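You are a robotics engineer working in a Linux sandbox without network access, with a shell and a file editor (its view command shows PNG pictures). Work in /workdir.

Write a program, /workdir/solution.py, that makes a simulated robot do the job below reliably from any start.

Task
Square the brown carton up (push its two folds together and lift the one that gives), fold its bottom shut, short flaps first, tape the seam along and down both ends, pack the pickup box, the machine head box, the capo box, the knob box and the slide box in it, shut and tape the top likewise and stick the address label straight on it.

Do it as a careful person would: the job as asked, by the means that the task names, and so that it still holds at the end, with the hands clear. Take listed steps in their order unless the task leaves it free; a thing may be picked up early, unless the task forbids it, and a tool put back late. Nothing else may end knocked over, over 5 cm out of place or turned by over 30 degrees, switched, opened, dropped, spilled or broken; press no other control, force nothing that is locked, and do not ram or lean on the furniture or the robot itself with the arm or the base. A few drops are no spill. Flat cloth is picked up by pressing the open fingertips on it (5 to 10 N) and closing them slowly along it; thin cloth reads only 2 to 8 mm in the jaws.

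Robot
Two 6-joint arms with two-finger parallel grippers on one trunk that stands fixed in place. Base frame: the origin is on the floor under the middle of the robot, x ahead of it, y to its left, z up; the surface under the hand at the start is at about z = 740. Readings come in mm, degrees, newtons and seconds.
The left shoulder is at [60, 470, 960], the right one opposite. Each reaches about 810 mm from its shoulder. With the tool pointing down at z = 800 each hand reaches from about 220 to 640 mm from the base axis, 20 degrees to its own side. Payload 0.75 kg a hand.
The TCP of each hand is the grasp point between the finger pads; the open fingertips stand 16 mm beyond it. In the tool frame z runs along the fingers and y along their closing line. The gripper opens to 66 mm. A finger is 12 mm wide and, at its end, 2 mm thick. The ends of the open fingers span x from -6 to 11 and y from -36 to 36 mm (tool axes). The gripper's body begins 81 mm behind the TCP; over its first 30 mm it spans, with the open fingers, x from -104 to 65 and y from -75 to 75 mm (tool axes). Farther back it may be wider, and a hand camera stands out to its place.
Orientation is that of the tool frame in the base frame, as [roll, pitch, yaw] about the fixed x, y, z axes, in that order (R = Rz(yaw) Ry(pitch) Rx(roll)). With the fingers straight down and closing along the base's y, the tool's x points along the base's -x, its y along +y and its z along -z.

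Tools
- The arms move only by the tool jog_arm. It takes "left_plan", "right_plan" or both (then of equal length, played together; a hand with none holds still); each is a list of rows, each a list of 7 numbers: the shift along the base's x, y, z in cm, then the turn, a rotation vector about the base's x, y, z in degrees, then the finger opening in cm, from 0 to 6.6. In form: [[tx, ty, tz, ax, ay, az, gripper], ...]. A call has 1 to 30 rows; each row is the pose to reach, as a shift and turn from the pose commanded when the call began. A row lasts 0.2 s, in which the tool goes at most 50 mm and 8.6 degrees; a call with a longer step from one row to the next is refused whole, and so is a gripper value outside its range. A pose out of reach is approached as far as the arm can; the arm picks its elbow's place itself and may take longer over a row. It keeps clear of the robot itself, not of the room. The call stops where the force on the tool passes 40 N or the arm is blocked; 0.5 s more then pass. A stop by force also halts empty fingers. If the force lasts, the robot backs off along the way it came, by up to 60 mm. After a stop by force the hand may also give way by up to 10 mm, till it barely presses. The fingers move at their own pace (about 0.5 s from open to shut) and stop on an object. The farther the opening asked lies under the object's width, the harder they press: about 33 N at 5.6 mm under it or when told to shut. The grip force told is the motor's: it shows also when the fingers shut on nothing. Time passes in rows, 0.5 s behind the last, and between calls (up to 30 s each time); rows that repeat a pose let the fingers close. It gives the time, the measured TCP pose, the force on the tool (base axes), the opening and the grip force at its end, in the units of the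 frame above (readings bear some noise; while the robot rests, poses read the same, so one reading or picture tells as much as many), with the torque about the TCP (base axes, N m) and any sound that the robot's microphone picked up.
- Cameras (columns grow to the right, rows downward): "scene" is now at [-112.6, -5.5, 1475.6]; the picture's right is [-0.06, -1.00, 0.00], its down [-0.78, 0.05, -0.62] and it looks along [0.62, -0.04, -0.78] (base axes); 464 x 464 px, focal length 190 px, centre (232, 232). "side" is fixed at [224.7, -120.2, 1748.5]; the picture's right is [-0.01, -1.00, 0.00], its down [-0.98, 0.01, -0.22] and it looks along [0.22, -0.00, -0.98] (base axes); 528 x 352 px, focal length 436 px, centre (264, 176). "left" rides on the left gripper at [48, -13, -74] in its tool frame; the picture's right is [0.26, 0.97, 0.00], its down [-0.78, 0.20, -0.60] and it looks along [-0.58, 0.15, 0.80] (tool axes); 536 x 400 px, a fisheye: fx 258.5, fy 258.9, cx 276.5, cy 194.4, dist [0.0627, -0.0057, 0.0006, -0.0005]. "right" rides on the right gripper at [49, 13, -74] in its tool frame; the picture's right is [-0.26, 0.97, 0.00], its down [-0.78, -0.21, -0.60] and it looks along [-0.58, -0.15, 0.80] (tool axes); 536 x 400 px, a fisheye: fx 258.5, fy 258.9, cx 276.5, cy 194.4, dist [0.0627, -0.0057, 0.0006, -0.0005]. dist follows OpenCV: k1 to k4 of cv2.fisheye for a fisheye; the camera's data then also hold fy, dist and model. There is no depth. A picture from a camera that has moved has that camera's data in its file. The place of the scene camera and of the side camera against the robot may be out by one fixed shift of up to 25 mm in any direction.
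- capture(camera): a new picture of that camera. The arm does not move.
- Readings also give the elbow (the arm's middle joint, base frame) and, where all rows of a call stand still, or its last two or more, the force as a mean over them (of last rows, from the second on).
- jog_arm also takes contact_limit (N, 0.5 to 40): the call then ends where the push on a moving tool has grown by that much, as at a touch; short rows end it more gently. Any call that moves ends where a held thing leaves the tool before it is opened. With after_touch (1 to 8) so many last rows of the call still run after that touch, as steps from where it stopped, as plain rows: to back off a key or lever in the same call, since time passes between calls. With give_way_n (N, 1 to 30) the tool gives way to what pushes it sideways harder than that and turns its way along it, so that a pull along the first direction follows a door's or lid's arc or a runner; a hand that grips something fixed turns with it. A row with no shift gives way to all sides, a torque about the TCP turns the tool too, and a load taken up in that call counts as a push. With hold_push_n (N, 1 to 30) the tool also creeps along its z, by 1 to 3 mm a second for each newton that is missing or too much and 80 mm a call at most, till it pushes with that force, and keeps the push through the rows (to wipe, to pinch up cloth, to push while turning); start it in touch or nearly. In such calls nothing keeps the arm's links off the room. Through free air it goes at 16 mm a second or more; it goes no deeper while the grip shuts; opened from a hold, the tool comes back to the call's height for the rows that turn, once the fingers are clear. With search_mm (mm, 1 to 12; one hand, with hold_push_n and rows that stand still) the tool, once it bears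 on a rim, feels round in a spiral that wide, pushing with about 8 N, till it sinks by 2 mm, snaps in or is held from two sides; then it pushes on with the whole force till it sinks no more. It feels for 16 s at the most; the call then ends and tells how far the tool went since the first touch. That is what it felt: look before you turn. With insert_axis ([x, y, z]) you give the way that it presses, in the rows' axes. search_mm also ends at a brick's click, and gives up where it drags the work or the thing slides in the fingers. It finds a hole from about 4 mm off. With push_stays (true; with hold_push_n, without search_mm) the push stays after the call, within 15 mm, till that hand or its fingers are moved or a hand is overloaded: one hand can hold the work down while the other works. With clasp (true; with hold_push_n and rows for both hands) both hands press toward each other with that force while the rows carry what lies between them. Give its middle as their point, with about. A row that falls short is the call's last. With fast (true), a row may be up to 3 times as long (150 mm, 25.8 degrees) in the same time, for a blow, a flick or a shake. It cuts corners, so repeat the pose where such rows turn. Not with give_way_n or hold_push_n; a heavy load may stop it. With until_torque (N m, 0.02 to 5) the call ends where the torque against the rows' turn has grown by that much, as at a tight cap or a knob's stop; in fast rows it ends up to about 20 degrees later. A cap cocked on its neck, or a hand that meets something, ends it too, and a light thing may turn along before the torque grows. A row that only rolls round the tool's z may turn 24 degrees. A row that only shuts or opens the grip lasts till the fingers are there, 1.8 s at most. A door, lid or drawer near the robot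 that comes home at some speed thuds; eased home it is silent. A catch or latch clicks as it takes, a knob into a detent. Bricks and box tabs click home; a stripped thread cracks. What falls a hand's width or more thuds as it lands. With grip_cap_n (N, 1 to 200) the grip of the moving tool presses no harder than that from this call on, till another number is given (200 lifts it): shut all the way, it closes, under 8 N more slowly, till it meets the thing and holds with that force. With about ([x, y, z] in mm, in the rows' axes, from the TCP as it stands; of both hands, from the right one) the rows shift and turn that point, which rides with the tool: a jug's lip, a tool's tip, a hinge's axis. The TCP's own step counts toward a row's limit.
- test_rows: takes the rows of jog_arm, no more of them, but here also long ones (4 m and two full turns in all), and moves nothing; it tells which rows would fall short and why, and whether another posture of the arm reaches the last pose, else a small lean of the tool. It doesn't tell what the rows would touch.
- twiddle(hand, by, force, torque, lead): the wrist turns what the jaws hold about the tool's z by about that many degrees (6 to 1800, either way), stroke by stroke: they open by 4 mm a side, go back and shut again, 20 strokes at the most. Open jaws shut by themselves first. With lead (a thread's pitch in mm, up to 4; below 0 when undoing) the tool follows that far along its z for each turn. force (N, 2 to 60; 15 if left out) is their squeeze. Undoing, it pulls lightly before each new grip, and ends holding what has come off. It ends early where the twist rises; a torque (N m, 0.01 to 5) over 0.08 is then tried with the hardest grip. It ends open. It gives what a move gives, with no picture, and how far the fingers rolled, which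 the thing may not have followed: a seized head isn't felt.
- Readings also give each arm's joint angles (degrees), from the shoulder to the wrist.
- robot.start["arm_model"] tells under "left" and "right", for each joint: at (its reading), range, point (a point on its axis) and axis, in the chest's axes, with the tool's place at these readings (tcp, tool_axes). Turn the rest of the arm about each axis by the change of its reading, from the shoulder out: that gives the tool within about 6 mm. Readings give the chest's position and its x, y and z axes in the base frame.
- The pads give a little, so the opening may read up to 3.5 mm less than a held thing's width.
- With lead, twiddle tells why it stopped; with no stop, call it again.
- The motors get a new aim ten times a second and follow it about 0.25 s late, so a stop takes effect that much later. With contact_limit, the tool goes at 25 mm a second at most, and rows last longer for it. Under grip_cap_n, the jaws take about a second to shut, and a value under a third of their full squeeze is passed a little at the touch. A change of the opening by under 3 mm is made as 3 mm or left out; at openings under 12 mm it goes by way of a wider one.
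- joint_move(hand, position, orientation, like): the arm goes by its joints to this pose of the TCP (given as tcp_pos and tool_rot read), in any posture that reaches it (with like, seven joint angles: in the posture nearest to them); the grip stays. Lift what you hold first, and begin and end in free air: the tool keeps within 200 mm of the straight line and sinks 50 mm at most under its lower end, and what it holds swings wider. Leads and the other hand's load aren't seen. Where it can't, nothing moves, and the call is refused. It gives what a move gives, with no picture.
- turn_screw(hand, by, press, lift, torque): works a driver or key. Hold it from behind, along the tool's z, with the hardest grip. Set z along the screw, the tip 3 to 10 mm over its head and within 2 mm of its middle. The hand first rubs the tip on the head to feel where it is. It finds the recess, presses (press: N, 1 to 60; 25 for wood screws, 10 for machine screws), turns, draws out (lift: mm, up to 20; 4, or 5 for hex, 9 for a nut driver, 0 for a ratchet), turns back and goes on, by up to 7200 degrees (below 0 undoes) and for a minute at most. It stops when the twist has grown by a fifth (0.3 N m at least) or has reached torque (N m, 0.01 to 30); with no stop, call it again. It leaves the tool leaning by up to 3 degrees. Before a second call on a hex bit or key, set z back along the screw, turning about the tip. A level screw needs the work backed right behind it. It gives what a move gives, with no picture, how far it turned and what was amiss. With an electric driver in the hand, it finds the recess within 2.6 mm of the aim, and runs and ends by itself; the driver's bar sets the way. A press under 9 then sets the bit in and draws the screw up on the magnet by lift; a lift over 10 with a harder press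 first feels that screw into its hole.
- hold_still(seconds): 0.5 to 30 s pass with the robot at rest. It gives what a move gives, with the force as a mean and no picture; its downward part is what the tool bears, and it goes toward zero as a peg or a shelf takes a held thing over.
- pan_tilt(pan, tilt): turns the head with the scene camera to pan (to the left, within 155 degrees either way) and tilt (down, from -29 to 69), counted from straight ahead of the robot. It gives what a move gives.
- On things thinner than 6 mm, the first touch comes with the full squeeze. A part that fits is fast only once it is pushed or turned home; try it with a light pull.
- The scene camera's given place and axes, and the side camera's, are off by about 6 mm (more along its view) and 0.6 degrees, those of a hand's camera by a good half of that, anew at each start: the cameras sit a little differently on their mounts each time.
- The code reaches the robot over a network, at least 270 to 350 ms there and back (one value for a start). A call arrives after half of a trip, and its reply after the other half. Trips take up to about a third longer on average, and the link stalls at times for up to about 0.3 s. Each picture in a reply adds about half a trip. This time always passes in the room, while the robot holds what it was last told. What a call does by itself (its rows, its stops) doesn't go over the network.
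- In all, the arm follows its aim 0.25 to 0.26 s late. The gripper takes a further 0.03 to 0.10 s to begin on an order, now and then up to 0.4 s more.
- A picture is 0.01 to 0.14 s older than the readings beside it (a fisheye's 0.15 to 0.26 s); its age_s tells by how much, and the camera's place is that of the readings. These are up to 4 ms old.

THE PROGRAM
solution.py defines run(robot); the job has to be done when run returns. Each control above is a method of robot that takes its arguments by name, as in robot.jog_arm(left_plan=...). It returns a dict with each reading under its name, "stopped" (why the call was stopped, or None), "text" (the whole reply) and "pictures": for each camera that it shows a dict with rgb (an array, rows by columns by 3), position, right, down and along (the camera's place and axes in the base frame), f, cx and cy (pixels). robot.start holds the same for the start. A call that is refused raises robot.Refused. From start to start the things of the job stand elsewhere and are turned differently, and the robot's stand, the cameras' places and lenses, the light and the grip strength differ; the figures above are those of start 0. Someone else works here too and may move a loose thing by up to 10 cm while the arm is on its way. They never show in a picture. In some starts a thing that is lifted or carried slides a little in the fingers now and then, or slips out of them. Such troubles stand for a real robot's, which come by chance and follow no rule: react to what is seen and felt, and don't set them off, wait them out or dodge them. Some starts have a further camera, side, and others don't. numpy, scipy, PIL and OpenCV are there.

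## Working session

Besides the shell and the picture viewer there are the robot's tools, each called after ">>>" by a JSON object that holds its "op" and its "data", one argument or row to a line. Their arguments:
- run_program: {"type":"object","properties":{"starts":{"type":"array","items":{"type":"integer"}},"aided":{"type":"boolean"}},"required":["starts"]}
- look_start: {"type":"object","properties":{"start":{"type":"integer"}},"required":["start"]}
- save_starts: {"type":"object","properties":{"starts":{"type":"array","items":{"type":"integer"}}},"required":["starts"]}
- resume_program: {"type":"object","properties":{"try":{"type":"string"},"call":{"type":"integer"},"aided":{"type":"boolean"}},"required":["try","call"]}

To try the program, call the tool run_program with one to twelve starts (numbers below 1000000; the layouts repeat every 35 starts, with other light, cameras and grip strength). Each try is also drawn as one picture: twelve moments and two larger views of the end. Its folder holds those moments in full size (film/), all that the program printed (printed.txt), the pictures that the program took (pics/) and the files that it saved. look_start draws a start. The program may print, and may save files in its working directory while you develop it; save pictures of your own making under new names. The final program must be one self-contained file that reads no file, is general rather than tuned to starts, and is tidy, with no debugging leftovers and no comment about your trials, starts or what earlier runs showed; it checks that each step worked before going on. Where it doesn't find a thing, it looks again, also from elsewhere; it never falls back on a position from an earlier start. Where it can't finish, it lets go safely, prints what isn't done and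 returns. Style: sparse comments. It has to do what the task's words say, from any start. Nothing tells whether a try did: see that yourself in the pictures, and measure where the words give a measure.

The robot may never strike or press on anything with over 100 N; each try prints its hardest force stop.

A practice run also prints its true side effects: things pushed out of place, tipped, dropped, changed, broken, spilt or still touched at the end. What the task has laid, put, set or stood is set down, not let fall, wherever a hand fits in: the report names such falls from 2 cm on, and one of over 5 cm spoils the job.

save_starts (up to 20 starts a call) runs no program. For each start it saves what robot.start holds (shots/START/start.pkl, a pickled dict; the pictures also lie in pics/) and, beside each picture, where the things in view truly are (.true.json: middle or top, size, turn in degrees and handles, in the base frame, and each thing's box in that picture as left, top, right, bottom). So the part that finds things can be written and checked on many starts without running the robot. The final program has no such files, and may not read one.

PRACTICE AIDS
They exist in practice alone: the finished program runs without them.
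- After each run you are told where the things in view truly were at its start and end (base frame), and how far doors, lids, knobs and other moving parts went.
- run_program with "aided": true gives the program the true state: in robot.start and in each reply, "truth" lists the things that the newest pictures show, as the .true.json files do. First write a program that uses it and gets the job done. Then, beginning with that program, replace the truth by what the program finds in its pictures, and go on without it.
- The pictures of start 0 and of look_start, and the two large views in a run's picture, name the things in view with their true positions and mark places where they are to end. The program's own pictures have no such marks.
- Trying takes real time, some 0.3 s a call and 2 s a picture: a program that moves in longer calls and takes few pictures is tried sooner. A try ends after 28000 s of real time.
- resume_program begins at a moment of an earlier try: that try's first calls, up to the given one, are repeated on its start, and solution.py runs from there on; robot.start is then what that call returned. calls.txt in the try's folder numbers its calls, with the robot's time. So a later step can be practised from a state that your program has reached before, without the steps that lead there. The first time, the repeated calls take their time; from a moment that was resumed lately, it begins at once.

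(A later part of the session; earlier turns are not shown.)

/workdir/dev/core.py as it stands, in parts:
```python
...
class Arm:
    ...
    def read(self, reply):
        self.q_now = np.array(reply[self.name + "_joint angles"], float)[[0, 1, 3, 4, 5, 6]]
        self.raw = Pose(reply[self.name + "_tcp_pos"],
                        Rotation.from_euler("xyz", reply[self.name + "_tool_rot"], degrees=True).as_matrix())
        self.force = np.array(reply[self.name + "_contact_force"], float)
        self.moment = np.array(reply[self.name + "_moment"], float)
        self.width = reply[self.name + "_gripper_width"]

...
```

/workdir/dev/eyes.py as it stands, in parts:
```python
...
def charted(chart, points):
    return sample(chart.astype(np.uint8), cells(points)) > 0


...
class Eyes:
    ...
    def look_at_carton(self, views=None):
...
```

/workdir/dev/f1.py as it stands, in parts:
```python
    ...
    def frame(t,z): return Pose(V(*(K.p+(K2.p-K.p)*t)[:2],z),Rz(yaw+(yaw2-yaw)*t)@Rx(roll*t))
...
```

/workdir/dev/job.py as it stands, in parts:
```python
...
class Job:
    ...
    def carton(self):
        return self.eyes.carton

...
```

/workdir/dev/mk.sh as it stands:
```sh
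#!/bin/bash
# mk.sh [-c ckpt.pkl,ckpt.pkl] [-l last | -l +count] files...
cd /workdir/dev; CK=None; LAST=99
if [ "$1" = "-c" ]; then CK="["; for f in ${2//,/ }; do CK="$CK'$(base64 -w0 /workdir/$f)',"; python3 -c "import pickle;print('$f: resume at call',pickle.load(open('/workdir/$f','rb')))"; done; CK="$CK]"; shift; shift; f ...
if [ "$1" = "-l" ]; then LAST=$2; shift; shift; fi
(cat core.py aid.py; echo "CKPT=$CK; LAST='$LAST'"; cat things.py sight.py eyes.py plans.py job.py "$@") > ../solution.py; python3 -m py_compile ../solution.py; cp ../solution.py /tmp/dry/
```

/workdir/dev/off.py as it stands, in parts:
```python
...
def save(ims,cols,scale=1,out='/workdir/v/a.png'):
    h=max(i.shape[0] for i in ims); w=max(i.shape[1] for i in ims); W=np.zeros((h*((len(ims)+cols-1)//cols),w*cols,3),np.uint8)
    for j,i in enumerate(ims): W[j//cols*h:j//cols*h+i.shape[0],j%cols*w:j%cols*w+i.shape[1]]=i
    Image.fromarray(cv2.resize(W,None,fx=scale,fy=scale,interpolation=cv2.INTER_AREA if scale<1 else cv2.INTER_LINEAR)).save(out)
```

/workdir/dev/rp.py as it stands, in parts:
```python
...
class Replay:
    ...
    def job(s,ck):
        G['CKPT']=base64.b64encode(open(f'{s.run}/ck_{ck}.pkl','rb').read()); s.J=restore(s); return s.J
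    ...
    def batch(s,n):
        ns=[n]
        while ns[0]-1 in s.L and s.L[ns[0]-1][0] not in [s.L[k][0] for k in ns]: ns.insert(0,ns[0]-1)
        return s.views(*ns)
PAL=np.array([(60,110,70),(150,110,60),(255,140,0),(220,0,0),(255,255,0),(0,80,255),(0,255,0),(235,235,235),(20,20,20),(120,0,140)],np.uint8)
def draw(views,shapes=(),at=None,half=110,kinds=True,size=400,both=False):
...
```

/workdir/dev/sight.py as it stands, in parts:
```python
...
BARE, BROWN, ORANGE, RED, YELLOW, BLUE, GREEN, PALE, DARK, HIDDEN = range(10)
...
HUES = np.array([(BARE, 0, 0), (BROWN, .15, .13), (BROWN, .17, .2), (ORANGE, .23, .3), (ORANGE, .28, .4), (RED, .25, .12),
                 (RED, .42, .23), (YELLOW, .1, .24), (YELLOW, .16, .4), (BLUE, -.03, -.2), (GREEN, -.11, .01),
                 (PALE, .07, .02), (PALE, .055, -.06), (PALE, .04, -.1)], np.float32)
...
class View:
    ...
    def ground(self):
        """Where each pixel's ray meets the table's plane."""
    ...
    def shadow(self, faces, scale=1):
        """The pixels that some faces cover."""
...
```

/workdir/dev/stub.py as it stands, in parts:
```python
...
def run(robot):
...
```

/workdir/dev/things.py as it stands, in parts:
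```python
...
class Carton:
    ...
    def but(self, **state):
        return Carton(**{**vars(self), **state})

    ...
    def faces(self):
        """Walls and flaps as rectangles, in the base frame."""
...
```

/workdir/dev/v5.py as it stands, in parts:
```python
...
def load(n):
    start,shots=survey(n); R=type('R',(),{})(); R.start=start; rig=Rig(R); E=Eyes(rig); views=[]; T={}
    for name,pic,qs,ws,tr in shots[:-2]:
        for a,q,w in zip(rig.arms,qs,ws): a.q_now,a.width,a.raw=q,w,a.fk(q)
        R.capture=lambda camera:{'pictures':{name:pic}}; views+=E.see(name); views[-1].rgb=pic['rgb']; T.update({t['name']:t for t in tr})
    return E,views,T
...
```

```bash
cd /workdir; cat dev/rp.py dev/things.py; sed -n 1,160p dev/sight.py
```

```text
# offline replay helpers
import sys,glob,pickle,json,runpy,base64,os,numpy as np,cv2
from PIL import Image
os.chdir('/tmp/dry')
G=runpy.run_path('/tmp/dry/solution.py')['run'].__globals__; globals().update(G)
class Replay:
    Refused=Exception
    def __init__(s,name):
        s.run=sorted(glob.glob('/workdir/runs/'+name+'*'))[0]; f=open(s.run+'/looks.pkl','rb'); L=[]
        while True:
            try: L.append(pickle.load(f))
            except EOFError: break
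        P=sorted(glob.glob(s.run+'/pics/*.png'),key=lambda p:(int(p.split('/')[-1].split('_')[0]),p)); P=[p for p in P if '/000_' not in p]
        s.L={l[0]:(*l[1:],p) for l,p in zip(L[::-1],P[::-1])}; s.start={}
    def job(s,ck):
        G['CKPT']=base64.b64encode(open(f'{s.run}/ck_{ck}.pkl','rb').read()); s.J=restore(s); return s.J
    def capture(s,camera):
        c,R,T,p=s.L[s.at]; d=json.load(open(p[:-3]+'json')); d['rgb']=np.array(Image.open(p).convert('RGB'))
        return {'pictures':{c:d}}
    def views(s,*ns):
        out=[]; s.T={}
        for n in ns:
            s.at=n; c,R,T,p=s.L[n]
            if R:
                for a in s.J.rig.arms: a.read(R); a.q=a.q_now
            s.T.update({t['name']:t for t in T or []}); out+=s.J.eyes.see(c)
        return out
    def batch(s,n):
        ns=[n]
        while ns[0]-1 in s.L and s.L[ns[0]-1][0] not in [s.L[k][0] for k in ns]: ns.insert(0,ns[0]-1)
        return s.views(*ns)
PAL=np.array([(60,110,70),(150,110,60),(255,140,0),(220,0,0),(255,255,0),(0,80,255),(0,255,0),(235,235,235),(20,20,20),(120,0,140)],np.uint8)
def draw(views,shapes=(),at=None,half=110,kinds=True,size=400,both=False):
    rows=[]
    for mode in ((0,1) if both else (int(kinds),)):
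      ims=[]
      for v in views:
        im=PAL[v.kind] if mode else np.clip(v.colour*np.array([90,110,85]),0,255).astype(np.uint8)
        c=v.project(at) if at is not None else np.array(im.shape[1::-1])/2; h=half*(v.zoom(at) if at is not None else 1); k=size/2/h
        M=np.array([[k,0,size/2-k*c[0]],[0,k,size/2-k*c[1]]]); im=cv2.warpAffine(im,M,(size,size),flags=cv2.INTER_NEAREST if mode else cv2.INTER_CUBIC)
        for faces,col in zip(shapes,[(0,255,255),(255,0,255),(255,255,255)]):
            p,al=edge_points(faces); px=(v.project(p-al/2)-c)*k+size/2; m=np.zeros((size,size),np.uint8)
            for poly in px.reshape(len(faces),-1,2): cv2.fillPoly(m,[np.round(poly).astype(np.int32)],1)
            cv2.drawContours(im,cv2.findContours(m,cv2.RETR_LIST,cv2.CHAIN_APPROX_NONE)[0],-1,col,1)
        ims.append(im)
      rows.append(np.hstack(ims))
    Image.fromarray(np.vstack(rows)).save('/workdir/v/a.png')


# ---------------------------------------------------------------- the things

LONG, WIDE, HIGH, FLAP, CARD = 122.0, 82.0, 101.0, 81.0, 3.3
INNER = V(120, 80)
BOXES = {"pickup box": V(88, 52, 38), "machine head box": V(96, 52, 32), "capo box": V(78, 42, 26),
         "knob box": V(56, 40, 28), "slide box": V(72, 32, 32)}
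LABEL, FEEDER = V(114, 76, 0), V(118, 120, 75)
ROLL, ROLLER, HANDLE = V(34.5, 8, 0), V(141, -50, 0), V(-52, -18.4, 0)
# Where both hands can work on the standing carton, and the heights of its rim when it is bottom up and upright.
WORK, BOTTOM_UP, UPRIGHT = place(378, -182, TABLE, -52), HIGH + FLAP, HIGH + CARD / 2
INWARD = (EX, -EX, EY, -EY)


def cuboid(size):
    ring = np.array([(1, 1, 1), (1, -1, 1), (-1, -1, 1), (-1, 1, 1)])
    return np.array([np.roll(ring, k, 1) * side for k in range(3) for side in (1, -1)]) * np.divide(size, 2)


def drum(centre, radius, height):
    stave = cuboid((2 * radius, 0.4 * radius, height))[:4]
    return np.vstack([place(*centre, yaw) @ stave for yaw in np.arange(8) * 22.5])


def edge_points(faces, count=6):
    """Points round each face, and the directions of the edges that they lie on."""
    along = (np.roll(faces, -1, 1) - faces)[:, :, None] / count + np.zeros((count, 1))
    return (faces[:, :, None] + along * (np.arange(count)[:, None] + 0.5)).reshape(-1, 3), along.reshape(-1, 3)


class Carton:
    """Lying, its frame is on the table under the lowest wall and its open end is toward -y.
    Standing, its frame is in the middle of the upper rim. The flaps are those of the open end."""

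    def __init__(self, frame, standing=False, skew=90.0, flaps=(0, 0, 0, 0), floored=False):
        self.frame, self.standing, self.skew, self.floored = frame, standing, skew, floored
        self.flaps = np.array(flaps, float)

    def but(self, **state):
        return Carton(**{**vars(self), **state})

    @property
    def rim(self):
        if self.standing:
            return self.frame
        return self.frame @ Pose((INNER[1] * cosd(self.skew), -HIGH / 2, CARD + INNER[1] * sind(self.skew)), Rx(90))

    def faces(self):
        """Walls and flaps as rectangles, in the base frame."""
        across = INNER[1] * V(cosd(self.skew), sind(self.skew), 0)
        corner = lambda i, j: EX * INNER[0] * i + across * j
        hinges = [(corner(-1, 1), corner(-1, -1)), (corner(1, -1), corner(1, 1)),
                  (corner(-1, -1), corner(1, -1)), (corner(1, 1), corner(-1, 1))]
        faces = []
        for k, (a, b) in enumerate(hinges):
            inward, drop = np.cross(EZ, unit(b - a)), EZ * (4 if k < 2 else 0)
            a, b = a - inward * CARD / 2, b - inward * CARD / 2
            faces.append([a - drop, b - drop, b + drop - EZ * HIGH, a + drop - EZ * HIGH])
            for base, up, angle in ((-drop, EZ, self.flaps[k]), (drop - EZ * HIGH, -EZ, 90 * self.floored)):
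                out = FLAP * (up * cosd(angle) + inward * sind(angle))
                c, d = a + base + unit(b - a) * 3, b + base - unit(b - a) * 3
                faces.append([c, d, d + out, c + out])
        return self.rim @ np.array(faces)

    def skin(self):
        faces = self.faces()
        normal = np.cross(faces[:, 1] - faces[:, 0], faces[:, 2] - faces[:, 1])[:, None]
        normal *= CARD / 2 / np.linalg.norm(normal, axis=2, keepdims=True)
        return np.vstack([faces + normal, faces - normal])

    def sweep(self, way, skip=0):
        """Points all over the carton as it goes along with a way's poses."""
        points = way[0].inv() @ edge_points(self.faces())[0]
        return np.vstack([pose @ points for pose in dense(way, 40, 15)[skip:]])

    def block(self):
        points = self.frame.inv() @ self.faces().reshape(-1, 3)
        low, high = points.min(0), points.max(0)
        return self.frame @ Pose((low + high) / 2), high - low + 4


def on_flap(k, angle, radius, along=0.0, off=5.0):
    """A point over the outer face of a flap, in the rim's frame."""
    inward = INWARD[k]
    hinge = -inward * LONG - EZ * 4 + EY * along if k < 2 else -inward * WIDE + EX * along
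    return hinge + radius * (EZ * cosd(angle) + inward * sind(angle)) + off * (EZ * sind(angle) - inward * cosd(angle))


def gun_at(x, z, tilt):
    """The tape gun with its roller at a place over the seam, in the rim's frame."""
    R = np.stack([-EZ, EX, -EY], 1) @ Rz(-tilt)
    return Pose(V(x, 0, z) - R @ ROLLER, R)


# ---------------------------------------------------------------- pictures

BARE, BROWN, ORANGE, RED, YELLOW, BLUE, GREEN, PALE, DARK, HIDDEN = range(10)
# Chroma against the table's green: red minus green, yellow minus blue.
HUES = np.array([(BARE, 0, 0), (BROWN, .15, .13), (BROWN, .17, .2), (ORANGE, .23, .3), (ORANGE, .28, .4), (RED, .25, .12),
                 (RED, .42, .23), (YELLOW, .1, .24), (YELLOW, .16, .4), (BLUE, -.03, -.2), (GREEN, -.11, .01),
                 (PALE, .07, .02), (PALE, .055, -.06), (PALE, .04, -.1)], np.float32)
FINGER = np.array([(-9, -2, 19), (-9, 6, 19), (-30, 40, -45), (-40, -12, -80), (26, 44, -75), (26, -6, -75), (14, 4, 19)], float)


def votes(own, behind=(BARE,)):
    """For each kind of pixel: 1 where it shows a thing, -1 where it shows what can only lie behind it."""
    table = np.zeros(10, np.float32)
    table[list(own)], table[list(behind)] = 1, -1
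    return table


def table_tint(rgb):
    pixels = rgb[::2, ::2].reshape(-1, 3) + 4.0
    r, g, b = pixels.T
    return np.median(pixels[(r < 0.95 * g) & (b < 0.88 * g) & (r > 0.7 * g) & (g > 60)], axis=0)


def sample(image, pixels, how=cv2.INTER_NEAREST):
    spots = pixels.reshape(len(pixels), -1, 2).astype(np.float32)
    return cv2.remap(image, spots, None, how).reshape(pixels.shape[:-1] + image.shape[2:])


class View:
    """A picture, its pixels sorted by colour, with its camera."""

    def __init__(self, name, picture, tint):
        self.name = name
        u, _, vt = np.linalg.svd(np.stack([picture["right"], picture["down"], picture["along"]], 1))
        self.given = self.pose = Pose(picture["position"], u @ vt)
        self.f, self.c = V(picture["f"], picture.get("fy", picture["f"])), V(picture["cx"], picture["cy"]) - 0.5
        self.k = np.array(picture["dist"], float) if picture.get("model") == "fisheye" else None
        self.colour = ((picture["rgb"] + 4.0) / tint).astype(np.float32)
        r, g, b = cv2.split(cv2.GaussianBlur(self.colour, (0, 0), 0.7))
        light = r + g + b
        hue = np.dstack([(r - g) / light, (r + g - 2 * b) / light / 1.732])
        nearest = np.argmin([((hue - known) ** 2).sum(2) for known in HUES[:, 1:]], axis=0)
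        self.kind = HUES[nearest, 0].astype(np.uint8)
        self.kind[(self.kind == PALE) & (light < 3) | (light < 1.0)] = DARK
        self.dim = (self.kind == DARK) | (self.kind == BARE) & (light < 1.6)

    def bulge(self, t):
        t2 = t * t
        return 1 + t2 * (self.k[0] + t2 * (self.k[1] + t2 * (self.k[2] + t2 * self.k[3])))

    def project(self, points):
        X = (np.asarray(points, float) - self.pose.p) @ self.pose.R
        if self.k is None:
            return X[..., :2] / np.maximum(X[..., 2:], 30) * self.f + self.c
        r = np.maximum(np.hypot(X[..., 0], X[..., 1]), 1e-9)
        t = np.arctan2(r, X[..., 2])
        return X[..., :2] * (t * self.bulge(np.minimum(t, 1.6)) / r)[..., None] * self.f + self.c

    def ground(self):
        """Where each pixel's ray meets the table's plane."""
        slopes = (np.dstack(np.indices(self.kind.shape)[::-1]) - self.c) / self.f
        if self.k is not None:
            t, r = np.linspace(0, 1.5, 200), np.linalg.norm(slopes, axis=2, keepdims=True) + 1e-9
            slopes *= np.interp(r, t * self.bulge(t), np.tan(t)) / r
        rays = slopes @ self.pose.R.T[:2] + self.pose.R[:, 2]
        return self.pose.p + rays * (self.pose.p[2] - TABLE) / np.maximum(-rays[..., 2:], 0.05)

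    def zoom(self, points):
        """Pixels to the millimetre."""
        return self.f[0] / np.linalg.norm(points - self.pose.p, axis=-1)

    def hide(self, balls, outlines=()):
        """Mark the dark pixels that may show the robot itself."""
        mask = np.zeros_like(self.kind)
        for ball, pixel in zip(balls, self.project(balls[:, :3])):
            if (ball[:3] - self.pose.p) @ self.pose.R[:, 2] > ball[3]:
                cv2.circle(mask, tuple(pixel.astype(int).tolist()), int((ball[3] + 18) * self.zoom(ball[:3]) * 1.15), 1, -1)
        for outline in outlines:
            cv2.fillPoly(mask, [cv2.convexHull(self.project(edge_points(outline[None])[0]).astype(np.int32))], 1)
        self.kind[(mask > 0) & self.dim] = HIDDEN

    def shadow(self, faces, scale=1):
        """The pixels that some faces cover."""
        mask = np.zeros(np.multiply(self.kind.shape, scale), np.uint8)
        points, along = edge_points(faces)
        corners = (self.project(points - along / 2) + 0.5) * scale - 0.5
        for polygon in np.round(corners * 16).astype(np.int32).reshape(len(faces), -1, 2):
            cv2.fillPoly(mask, [polygon], 1, shift=4)
        return mask

    def cover(self, faces, vote):
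        """By how many pixels a shape covers more of its colour than of the background."""
        return cv2.calcHist([self.kind], [0], self.shadow(faces), [10], [0, 10]).ravel() @ vote

    def edges(self, faces, vote, reach):
        """Pair the points on a shape's outline with the edges seen near them.
        Gives their numbers, normals, edge pixels and weights, and the weight of those that the picture belies."""
        points, along = edge_points(faces)
        pixels = self.project(points)
        within = np.all((pixels > 4) & (pixels < V(*self.kind.shape[::-1]) - 5), axis=1)
        if not within.any():
            return None
        step = (self.project(points + along * 0.01) - pixels) * 100
        length = np.linalg.norm(step, axis=1) + 1e-9
        normal = step[:, ::-1] * V(1, -1) / length[:, None]
        beside = sample(self.shadow(faces, 3), (pixels[:, None] + normal[:, None] * V(-0.8, -3.5, 0.8, 3.5)[:, None]) * 3 + 1)
        beside = beside.reshape(-1, 2, 2).any(2)
        index = np.flatnonzero(within & (beside[:, 0] != beside[:, 1]))
        if not len(index):
            return None
        pixels, normal = pixels[index], normal[index] * np.where(beside[index, :1], 1, -1)
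        weight = np.minimum(length[index] / 10, 1.5)
        scale = np.clip(1.7 * self.zoom(points[index]), 1, 3)[:, None]
        reach = int(round(reach * np.median(scale)))
        line = lambda t: pixels[:, None] + normal[:, None] * t[..., None]
        seen = sample(vote[self.kind], line(np.arange(-reach - 4, reach + 5)))
        runs = np.lib.stride_tricks.sliding_window_view(seen, 4, axis=1).mean(2)
        inner, outer = runs[:, :-5], runs[:, 5:]
        merit = np.where((inner > 0.45) & (outer < -0.7), inner - outer - np.abs(np.arange(-reach, reach + 1)) * 0.03, -9)
        found, at = merit.max(1) > -9, merit.argmax(1) - reach
        belied = ~found & ((inner[:, reach] < -0.7) | (outer[:, reach] > 0.7))
        colours = sample(self.colour, line(at[:, None] + np.arange(-2.5, 3)), cv2.INTER_LINEAR)
        colours -= colours[:, -1:]
        share = np.clip((colours * colours[:, :1]).sum(2) / ((colours[:, :1] ** 2).sum(2) + 1e-6), 0, 1)
        edge = line((at + np.clip(share.sum(1) - 3, -1.2, 1.2))[:, None])[:, 0]
        return index[found], (normal / scale)[found], edge[found], weight[found], weight[belied].sum()


def fit(model, spread, views, reaches=(16, 9, 5, 3, 3), start=None):
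    """Match shapes to their outlines in some views. model(x) gives the shapes as (faces, votes) and may move the views;
    spread is how far each x is likely to be from zero. Gives x and the weights of the outline that is met and missed."""
    x = np.zeros(len(spread)) if start is None else start / spread
    for reach in reaches:
        shapes, pairs, missed = model(x * spread), [], 0.0
        firsts = np.cumsum([0] + [faces.size * 2 for faces, _ in shapes])
        for view in views:
            found = [(first, view.edges(*shape, reach)) for first, shape in zip(firsts, shapes)]
            found = [(first + edges[0], *edges[1:]) for first, edges in found if edges]
            if found:
                missed += sum(edges[4] for edges in found)
                pairs.append((view, *(np.concatenate(column) for column in list(zip(*found))[:4])))
        if not pairs:
            return x * spread, 0.0, 0.0

        def gaps(x):
            points = np.vstack([edge_points(faces)[0] for faces, _ in model(x * spread)])
            return np.concatenate([((view.project(points[index]) - edge) * normal).sum(1) for view, index, normal, edge, _ in pairs])

        gap, weight = gaps(x), np.concatenate([pair[4] for pair in pairs])
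        slope = np.column_stack([(gaps(x + nudge) - gap) * 1e3 for nudge in np.eye(len(x)) * 1e-3])
        step = np.zeros(len(x))
        for soft in (reach / 1.5, reach / 3, reach / 4):
            heavy = slope.T * weight / (1 + ((gap + slope @ step) / soft) ** 2)
            step = -np.linalg.solve(heavy @ slope + np.eye(len(x)), heavy @ gap + x)
        x = x + step
    near = np.abs(gap + slope @ step) < 1.8
    model(x * spread)
    return x * spread, weight[near].sum(), missed + weight[~near].sum()
```

```bash
cd /workdir; grep -n "def " dev/eyes.py; sed -n '/def look_at_carton/,/def look_at_boxes/p' dev/eyes.py | head -90; sed -n 718,730p runs/097_start18/calls.txt | cut -c1-100
```

```text
22:def slid(pose, x):
26:def posed(pose, parts):
30:def box_looks(name, size, behind=(BARE,)):
34:def both_fingers(points, opening):
38:def cells(points):
42:def charted(chart, points):
46:def patch(points):
51:def tally(views, vote, z):
61:def empty(views, points):
67:def peaks(chart, size, among):
77:    def __init__(self, thing, met, missed):
82:def best(matches):
86:def locate(parts, guesses, views, reaches=(16, 9, 5, 3, 3)):
88:    def match(guess, reaches):
98:def in_hand(parts, tool, hold, views, spread):
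105:def printed(box, size, views):
112:def varied(carton, x):
116:def leeway(carton):
121:def match_carton(carton, views):
126:def brown_covered(carton, views):
131:def grope_for_carton(carton, views):
145:    def __init__(self, rig):
159:    def see(self, *names):
174:    def hide_floor(self, view):
178:    def seat(self, view):
184:    def facing(self, arm, eye, target, roll):
189:    def aim(self, arm, target, eyes):
193:    def stand_back(self, *arms):
199:    def lost(self, name):
206:    def survey(self):
224:    def tour(self, arm, targets):
238:    def find_table(self, views):
246:    def search(self, parts, z, size, views, yaws, anchor=np.zeros(3), among=True, count=1, reaches=(16, 9, 5, 3, 3)):
251:    def find_mount(self, views):
255:        def model(x):
262:    def calibrate(self, views, things, reaches):
264:        def model(x):
277:    def take_stock(self, views, flat):
312:    def map_clutter(self, views):
323:    def under(self, names, margin):
328:    def besides(self, *names):
334:    def put_gun(self, gun):
338:    def search_gun(self, views):
341:    def look_at_gun(self):
352:    def gun_in_hand(self, arm, hold, views=None):
361:    def put_label(self, label):
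365:    def search_label(self, views):
369:    def look_at_label(self):
380:    def label_on_feeder(self):
385:    def label_on_carton(self, spot):
392:    def put_box(self, name, box):
396:    def search_box(self, name, size, views, among=True):
403:    def find_box(self, name, views, reach=0):
420:    def look_at_boxes(self, views=None):
427:    def hunt(self, name):
439:    def look_at_box(self, name, arm):
442:    def box_in_hand(self, name, arm, hold):
450:    def expect(self, **state):
455:    def search_carton(self, way, views):
462:    def look_at_carton(self, views=None):
478:    def seam_taped(self):
485:        def contrast(view, points):
    def look_at_carton(self, views=None):
        views = views or self.see()
        match = match_carton(self.carton, views)
        for k, guess in enumerate((self.carton, self.last_seen, *self.ways.values())):
            if match.share < (0.9 if k < 2 else 0.78):
                other = match_carton(grope_for_carton(guess if k < 2 else self.search_carton(guess, views), views), views)
                gain = brown_covered(other.thing, views) - brown_covered(match.thing, views)
                log('    alt', k, round(gain, 3), round(other.share, 2), round(match.share, 2))
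                match = other if gain > 0.015 and other.share > match.share - 0.03 else match
        check('carton', match, views)
        if match.share < 0.6:
            raise self.lost("carton")
        self.carton = self.last_seen = match.thing
        self.expect()
        return self.carton

    def seam_taped(self):
        """Whether the flaps lie shut with tape along the seam, and whether tape shows on both end walls."""
        views = self.see()
        carton = self.look_at_carton(views)
        strips = [(EZ, [(x + dx, y, 2) for dx in range(-20, 21, 5) for y in (-10, 10)]) for x in (-95, -45, 0, 45, 95)]
        strips += [(EX * end, [(end * (LONG + 2), y, z) for y in range(-12, 13, 4) for z in (-15, -20, -25)]) for end in (1, -1)]

        def contrast(view, points):
            """How much more orange a strip is than the card on both sides of it."""
            colour = sample(view.colour, view.project(carton.frame @ (points + EY * V(0, -50, 50)[:, None, None]))) + 1e-3
            strip, *sides = np.median(np.log(colour[..., 0] / colour[..., 2]), axis=1)
            return strip - max(sides)
        shown = [max((contrast(view, points) for view in views if unit(carton.frame.inv() @ view.pose.p - points[0]) @ normal > 0.15),
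                     default=0) for normal, points in strips]
        log('TAPE', np.round(shown, 2).tolist(), carton.flaps)
        return carton.flaps[2:].min() > 75 and min(shown[:5]) > 0.22, min(shown[5:]) > 0.09
718 1273.9 s capture
719 1274.6 s capture
720 1277.7 s capture
721 1278.3 s capture
722 1278.9 s capture
723 1279.5 s capture
724 1285.4 s jog_arm
725 1285.8 s capture
726 1292.9 s jog_arm
727 1295.3 s jog_arm
728 1295.7 s capture
729 1303.0 s jog_arm
730 1305.5 s jog_arm
```

```bash
cd /workdir; sed -n 105,200p dev/eyes.py; sed -n '/def expect/,/def look_at_carton/p' dev/eyes.py; cd dev; ./mk.sh stub.py; cat > /tmp/a.py <<'E'
exec(open('/workdir/dev/rp.py').read())
R=Replay('097_start18'); J=R.job(4)
views=R.batch(727); print([v.name for v in views])
c=J.eyes.look_at_carton(views); print(c.frame.p,c.frame.yaw,c.flaps)
draw(views,[c.faces(),c.but(flaps=(46,0,0,0)).faces()],at=c.frame.p,half=200,both=True)
E
python3 /tmp/a.py 2>&1 | tail
```

```text
def printed(box, size, views):
    """Whether a box's top shows white print on black, as no shadow does."""
    top = box @ (np.array([list(product(np.linspace(-0.4, 0.4, 20), np.linspace(-0.4, 0.4, 10), [0.5]))]) * size)
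    shares = (np.bincount(sample(view.kind + 1, view.project(top))[0], minlength=11)[1:] / 200 for view in views)
    return any(share[PALE] > 0.08 and share[DARK:].sum() > 0.3 and share[PALE:].sum() > 0.85 for share in shares)


def varied(carton, x):
    return Carton(slid(carton.frame, x), carton.standing, np.clip(carton.skew + x[3], 1, 130), carton.flaps + x[4:], carton.floored)


def leeway(carton):
    """How far the carton's place, skew and flaps may differ from what is expected."""
    return V(20, 20, 8, 1e-3 if carton.floored else 5, *[12 if carton.skew > 60 else 1e-3] * 4)


def match_carton(carton, views):
    x, met, missed = fit(lambda x: [(varied(carton, x).skin(), CARTON_VOTES)], leeway(carton), views, (16, 10, 6, 4, 3, 3))
    return Match(varied(carton, x), met, missed)


def brown_covered(carton, views):
    skin = carton.skin()
    return sum(view.cover(skin, CARTON_VOTES) / (np.count_nonzero(view.kind == BROWN) + 3000) for view in views)


def grope_for_carton(carton, views):
    """A first guess at a carton that is far from what was expected."""
    merit = lambda x: brown_covered(varied(carton, x), views) - np.abs(x).sum() / 5000
    x, steps = np.zeros(8), np.diag([30, 30, 8, 12, 15, 15, 15, 15])
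    for span in (4, 4, 3, 2):
        for k in range(8):
            if leeway(varied(carton, x))[k] > 1:
                tries = [x + steps[k] * n for n in range(-2 * span, 2 * span + 1) if k > 2 or abs(n) <= span]
                x = max((y for y in tries if np.all(np.abs(carton.flaps + y[4:] - 30) < 75)), key=merit, default=x)
        steps = steps * 0.7
    return varied(carton, x)


class Eyes:
    def __init__(self, rig):
        self.rig, self.room, self.arms = rig, rig.room, {arm.name: arm for arm in rig.arms}
        pictures = rig.robot.start["pictures"]
        self.tints = {name: table_tint(picture["rgb"]) for name, picture in pictures.items()}
        self.fixed = [name for name in CAMERAS[:2] if name in pictures]
        self.lens = {name: arm.raw.inv() @ V(*pictures[name]["position"]) for name, arm in self.arms.items()}
        self.mounts, self.errors = {name: Pose() for name in CAMERAS}, np.zeros(len(ERRORS))
        self.nominal = dict(self.mounts)
        self.boxes, self.sizes, self.ways = {}, dict(BOXES), {}
        self.carton = self.last_seen = self.label = self.gun = self.top = self.free = None
        self.aside = np.zeros(3)

    # -- cameras

    def see(self, *names):
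        views = []
        for name in names or (*self.fixed, *self.arms):
            view = View(name, self.rig.robot.capture(camera=name)["pictures"][name], self.tints[name])
            fingers, arm = (), self.arms.get(name)
            if arm:
                view.q, view.opening, view.tool = arm.q_now, arm.width, arm.raw
                fingers = arm.now @ both_fingers(FINGER, arm.width)
            self.seat(view)
            view.hide(np.vstack([other.balls(other.q_now)[:11 if other is arm else None] for other in self.rig.arms]), fingers)
            if self.top is not None:
                self.hide_floor(view)
            views.append(view)
        return views

    def hide_floor(self, view):
        ground = view.ground()
        view.kind[(view.kind == BROWN) & (ground[..., 0] < 420) & ~charted(self.top, ground)] = HIDDEN

    def seat(self, view):
        view.pose = view.given @ self.mounts[view.name]
        if view.name in self.arms:
            arm = self.arms[view.name]
            view.pose = arm.true(view.q) @ arm.fk(view.q).inv() @ view.pose

    def facing(self, arm, eye, target, roll):
        """The tool pose that puts a hand's camera at a point, with the target clear of the fingers."""
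        sight = Pose(self.lens[arm.name], axes(V(-0.3, 0.08 * arm.side, 0.95), x=EX))
        return Pose(eye, axes(target - eye, x=-EZ) @ Rz(roll)) @ sight.inv()

    def aim(self, arm, target, eyes):
        rolls = (0, 30, -30, 60, -60, 90, -90, 135, -135, 180)
        self.rig.begin(arm, [[[self.facing(arm, eye, target, roll)]] for eye in eyes for roll in rolls], 66)

    def stand_back(self, *arms):
        for arm in arms or self.rig.arms:
            eye = (V(340, 240, 1090) if arm.side > 0 else V(330, -560, 1130)) + self.aside
            if np.linalg.norm(arm.aim @ self.lens[arm.name] - eye) > 45 or arm.grip < 66:
                self.aim(arm, WORK.p + EZ * 90, [eye, eye + V(-30, 30 * arm.side, 20)])

    def lost(self, name):
        """The next look will be from elsewhere."""
    def expect(self, **state):
        self.carton = self.carton.but(**state)
        self.ways[self.carton.standing] = self.carton
        self.room["carton"] = self.carton.block()

    def search_carton(self, way, views):
        """A first guess at the carton anywhere on the table, lying or standing in some way."""
        spot = peaks(tally(views, CARTON_VOTES, TABLE + 80), 240, self.top)[0]
        frame = way.frame + (spot - way.block()[0].p) * V(1, 1, 0)
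        return max((way.but(frame=frame.turned(EZ * yaw, spot)) for yaw in range(-90, 91, 15)),
                   key=lambda guess: brown_covered(guess, views))

    def look_at_carton(self, views=None):
['scene', 'side', 'left', 'right']
[ 382.3 -184.7  922. ] -52.4208349239663 [45.6  0.5 -1.2 36.1]
```

View /workdir/v/a.png

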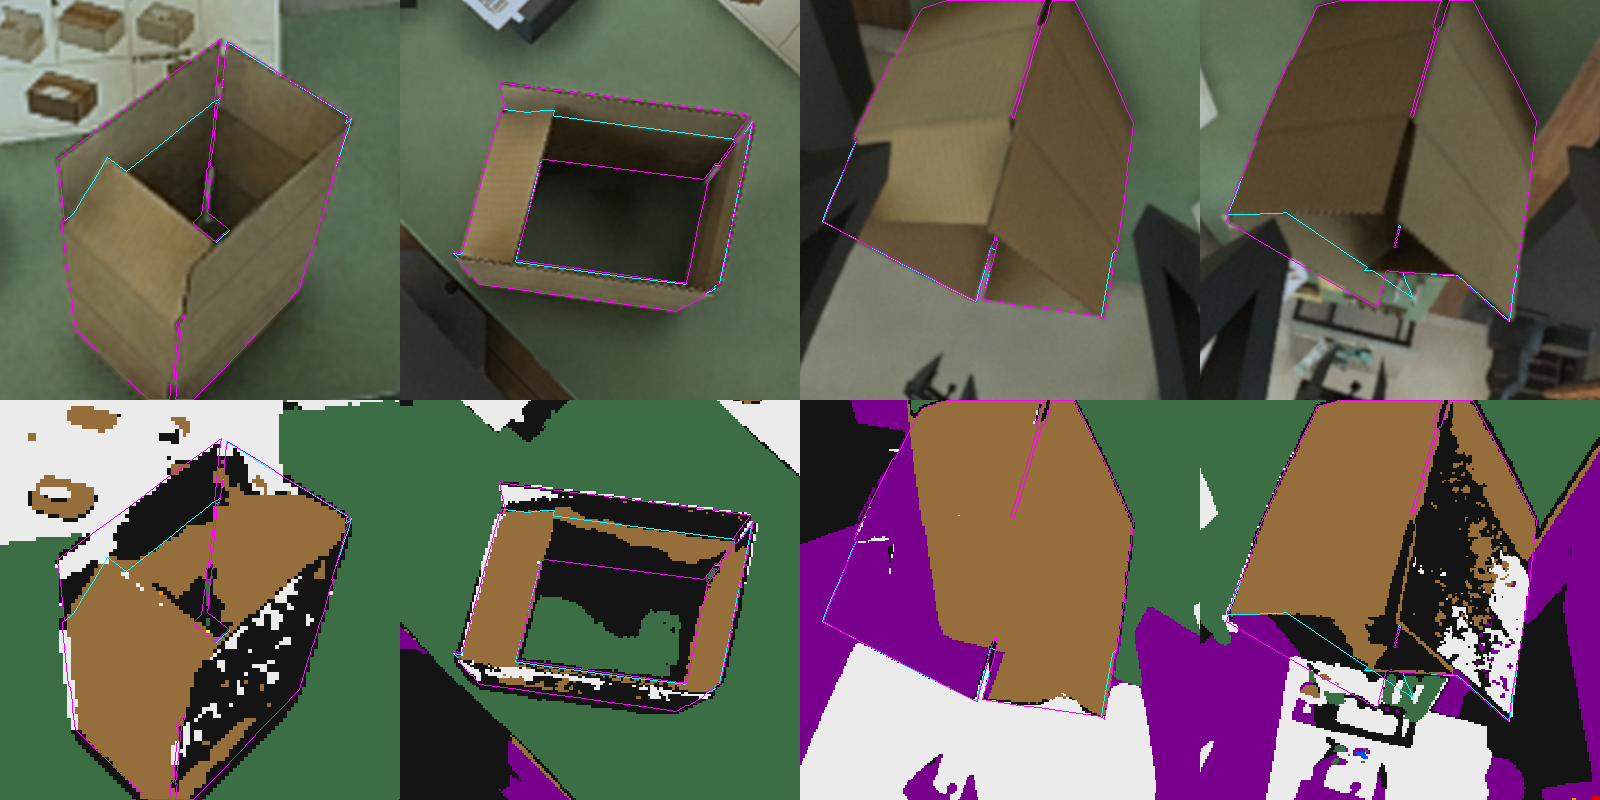

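```bash
cd /workdir/dev; sed -n 1,21p eyes.py; cat > /tmp/a.py <<'E'
exec(open('/workdir/dev/rp.py').read())
def hues(v):
    r,g,b=cv2.split(cv2.GaussianBlur(v.colour,(0,0),0.7)); l=r+g+b
    return np.dstack([(r-g)/l,(r+g-2*b)/l/1.732,l])
import sys
for name in ['097_start18','097_start11','097_start16','097_start19','097_start21','097_start23','097_start25','089_start1_','089_start10','089_start12','089_start15','089_start5','089_start7','089_start9']:
    try:
        R=Replay(name.rstrip('_')); 
        ck=pickle.load(open(R.run+'/ck_4.pkl','rb')); J=R.job(4)
    except Exception as e: print(name,e); continue
    n=max(k for k in R.L if k<=ck); views=R.batch(n)
    c=J.eyes.carton.but(flaps=(45,0,0,0)); out=[]
    for v in views:
        m=cv2.erode(v.shadow(c.faces()),np.ones((5,5),np.uint8))>0; m&=v.kind!=HIDDEN
        h=hues(v)[m]; k=v.kind[m]; bad=(k==PALE)|((k==DARK)&(h[:,2]>1))
        out.append(f"{v.name} br{(k==BROWN).mean():.2f} {np.median(h[k==BROWN],0).round(2)} pale{bad.mean():.2f} {np.median(h[bad],0).round(3) if bad.mean()>.03 else ''}")
    print(R.run[-11:],' | '.join(out))
E
python3 /tmp/a.py 2>&1 | tail -20 | sed 's/  */ /g'
```

```text
# ---------------------------------------------------------------- finding the things

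CARTON_VOTES, FINGER_VOTES = votes([BROWN], (BARE, PALE)), votes([DARK, HIDDEN], range(DARK))
LABEL_VOTES, GUN_VOTES = votes([PALE], (BARE, DARK, BROWN, ORANGE)), votes([RED, ORANGE])
BOX_KINDS = dict(zip(BOXES, (DARK, RED, BLUE, YELLOW, GREEN)))
# The looks of things: their parts as (faces, votes).
FLAT = [(Carton(Pose((-WIDE, 0, 0)), skew=2).skin(), CARTON_VOTES)]
GUN = [(np.vstack([drum(ROLL, 53.6, 49), cuboid((129, 20, 30)) + V(-90, -18, -1)]), GUN_VOTES)]
HELD_GUN = [(np.vstack([GUN[0][0], place(107, -13, 0, -61.3) @ cuboid((106, 1, 48)), drum(ROLLER, 11, 48)]),
             votes([RED, ORANGE, BROWN], (BARE, PALE)))]
STICKER = [(cuboid(LABEL)[:1], LABEL_VOTES)]
DISPENSER = STICKER + [(cuboid(FEEDER) + V(26, 0, -FEEDER[2] / 2), votes([DARK]))]
FINGERTIP = np.array([(-1.5, 0, 16), (8.7, 0.2, 16), (14.8, 15.5, -16), (-12.2, 2.7, -16)])
GRID = np.dstack(np.meshgrid(np.arange(150.0, 900, 5), np.arange(-950.0, 700, 5), [0.0], indexing="ij"))
CAMERAS = ("scene", "side", "left", "right")
# How far the cameras' mounts, and the arms' joints and feet, may be off.
ERRORS = np.r_[[12, 12, 12, .5, .5, .5] * 2, [1.5, 1.5, 1.5, .25, .25, .25] * 2, [.8, .8, .8, 2.5, 2.5, 2.5, 4, 4, 4] * 2]


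097_start18 scene br0.64 [0.1 0.1 2.9] pale0.35 [0.1 0.1 2.9] | side br0.53 [0.1 0.1 2.8] pale0.32 [0.1 0.1 2.8] | left br0.99 [0.1 0.1 2.8] pale0.01 | right br0.59 [0.2 0.2 2.2] pale0.37 [0.1 0.1 3.1]
097_start11 scene br0.98 [0.1 0.1 2.5] pale0.00 | side br0.87 [0.1 0.1 2.4] pale0.01 | left br1.00 [0.1 0.1 2.5] pale0.00 | right br0.92 [0.1 0.1 1.9] pale0.01 
097_start16 scene br0.92 [0.1 0.1 2.3] pale0.07 [0.1 0.1 2. ] | side br0.83 [0.1 0.1 2.2] pale0.08 [0.1 0.1 1.9] | left br1.00 [0.1 0.1 2.2] pale0.00 | right br0.87 [0.1 0.1 2.1] pale0.08 [0.1 0.1 2.2]
097_start19 scene br0.84 [0.1 0.1 2.2] pale0.13 [0.1 0.1 2.1] | side br0.59 [0.1 0.1 2.1] pale0.22 [0.1 0.1 2. ] | left br1.00 [0.1 0.1 2.4] pale0.00 | right br0.72 [0.1 0.1 2.1] pale0.22 [0.1 0.1 2.3]
097_start21 scene br0.98 [0.1 0.1 2.3] pale0.00 | side br0.97 [0.1 0.1 2.3] pale0.00 | left br1.00 [0.1 0.1 2.2] pale0.00 | right br0.95 [0.1 0.1 2.1] pale0.01 
097_start23 scene br0.93 [0.1 0.1 2.4] pale0.03 | side br0.89 [0.1 0.1 2.2] pale0.04 [0.1 0.1 2.1] | left br1.00 [0.1 0.1 2.8] pale0.00 | right br0.87 [0.1 0.1 2. ] pale0.06 [0.1 0.1 2.2]
097_start25 scene br0.69 [0.1 0.1 2.4] pale0.28 [0.1 0.1 2.2] | side br0.70 [0.1 0.1 2.5] pale0.22 [0.1 0.1 2.2] | left br1.00 [0.1 0.1 2.5] pale0.00 | right br0.51 [0.1 0.1 2.2] pale0.45 [0.1 0.1 2.5]
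/089_start1 scene br0.96 [0.1 0.1 2.3] pale0.00 | side br0.98 [0.1 0.1 2.4] pale0.01 | left br1.00 [0.1 0.1 2.4] pale0.00 | right br0.95 [0.1 0.1 2.2] pale0.01 
089_start10 scene br0.91 [0.1 0.1 2.3] pale0.02 | side br0.96 [0.1 0.1 2.1] pale0.00 | left br1.00 [0.1 0.1 2.3] pale0.00 | right br0.91 [0.1 0.1 2.4] pale0.03 [0.1 0.1 2.6]
089_start12 scene br0.94 [0.1 0.1 2.6] pale0.04 [0.1 0.1 2.3] | side br0.99 [0.1 0.1 2.7] pale0.00 | left br1.00 [0.1 0.1 2.5] pale0.00 | right br0.85 [0.1 0.1 2.2] pale0.09 [0.1 0.1 2.7]
089_start15 scene br0.80 [0.1 0.1 2. ] pale0.14 [0.1 0.1 2. ] | side br0.93 [0.1 0.1 2. ] pale0.00 | left br1.00 [0.1 0.1 2.1] pale0.00 | right br0.66 [0.1 0.1 2. ] pale0.27 [0.1 0.1 2.1]
/089_start5 scene br0.92 [0.1 0.1 2.7] pale0.04 [0.1 0.1 2.5] | side br0.70 [0.1 0.1 2.3] pale0.12 [0.1 0.1 2.2] | left br1.00 [0.1 0.1 2.5] pale0.00 | right br0.85 [0.1 0.1 2.1] pale0.08 [0.1 0.1 2.4]
/089_start7 scene br0.92 [0.1 0.1 2.5] pale0.04 [0.1 0.1 2.4] | side br0.89 [0.1 0.1 2.2] pale0.04 [0.1 0.1 1.9] | left br1.00 [0.1 0.1 2.4] pale0.00 | right br0.80 [0.1 0.1 2.1] pale0.13 [0.1 0.1 2.4]
/089_start9 scene br0.84 [0.1 0.1 2.3] pale0.13 [0.1 0.1 2.2] | side br0.98 [0.1 0.1 2.1] pale0.02 | left br1.00 [0.1 0.1 2.2] pale0.00 | right br0.65 [0.1 0.1 2.2] pale0.29 [0.1 0.1 2.5]
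```

```bash
cd /workdir/dev; cat > /tmp/a.py <<'E'
exec(open('/workdir/dev/rp.py').read())
def hues(v):
    r,g,b=cv2.split(cv2.GaussianBlur(v.colour,(0,0),0.7)); l=r+g+b
    return np.dstack([(r-g)/l,(r+g-2*b)/l/1.732,l])
tiles=[]; D={}
for name in ['097_start18','097_start11','097_start16','097_start19','097_start21','097_start23','097_start25','089_start10','089_start12','089_start15','089_start5','089_start9']:
    R=Replay(name); ck=pickle.load(open(R.run+'/ck_4.pkl','rb')); J=R.job(4)
    n=max(k for k in R.L if k<=ck); views=R.batch(n)
    c=J.eyes.carton.but(flaps=(45,0,0,0)); A=[];B=[]
    for v in views:
        s=v.shadow(c.faces()); h=hues(v); ok=(v.kind!=HIDDEN)&(h[...,2]>1)
        on=charted(J.eyes.top,v.ground())
        A.append(h[(cv2.erode(s,np.ones((5,5),np.uint8))>0)&ok]); B.append(h[(cv2.dilate(s,np.ones((7,7),np.uint8))==0)&ok&on])
    A,B=np.vstack(A),np.vstack(B); D[name]=(A,B)
    H=lambda X: np.log1p(np.histogram2d(X[:,1],X[:,0],100,[[-.15,.35],[-.15,.35]])[0])[::-1]
    im=np.dstack([H(A)*45,H(B)*35,H(B)*35]).clip(0,255).astype(np.uint8); im=cv2.resize(im,(400,400),interpolation=cv2.INTER_NEAREST)
    for k,x,y in HUES: cv2.circle(im,(int((x+.15)*800),int(400-(y+.15)*800)),3,PAL[int(k)].tolist(),-1)
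    for t in (0,.1,.2): 
        p=int((t+.15)*800); im[400-p,::4]=120; im[::4,p]=120
    cv2.putText(im,name,(5,15),0,.5,(255,255,255)); tiles.append(im)
pickle.dump(D,open('/tmp/hues.pkl','wb'))
Image.fromarray(np.vstack([np.hstack(tiles[i:i+4]) for i in (0,4,8)])).save('/workdir/v/a.png')
E
python3 /tmp/a.py 2>&1 | tail -20
```

```text
(no output)
```

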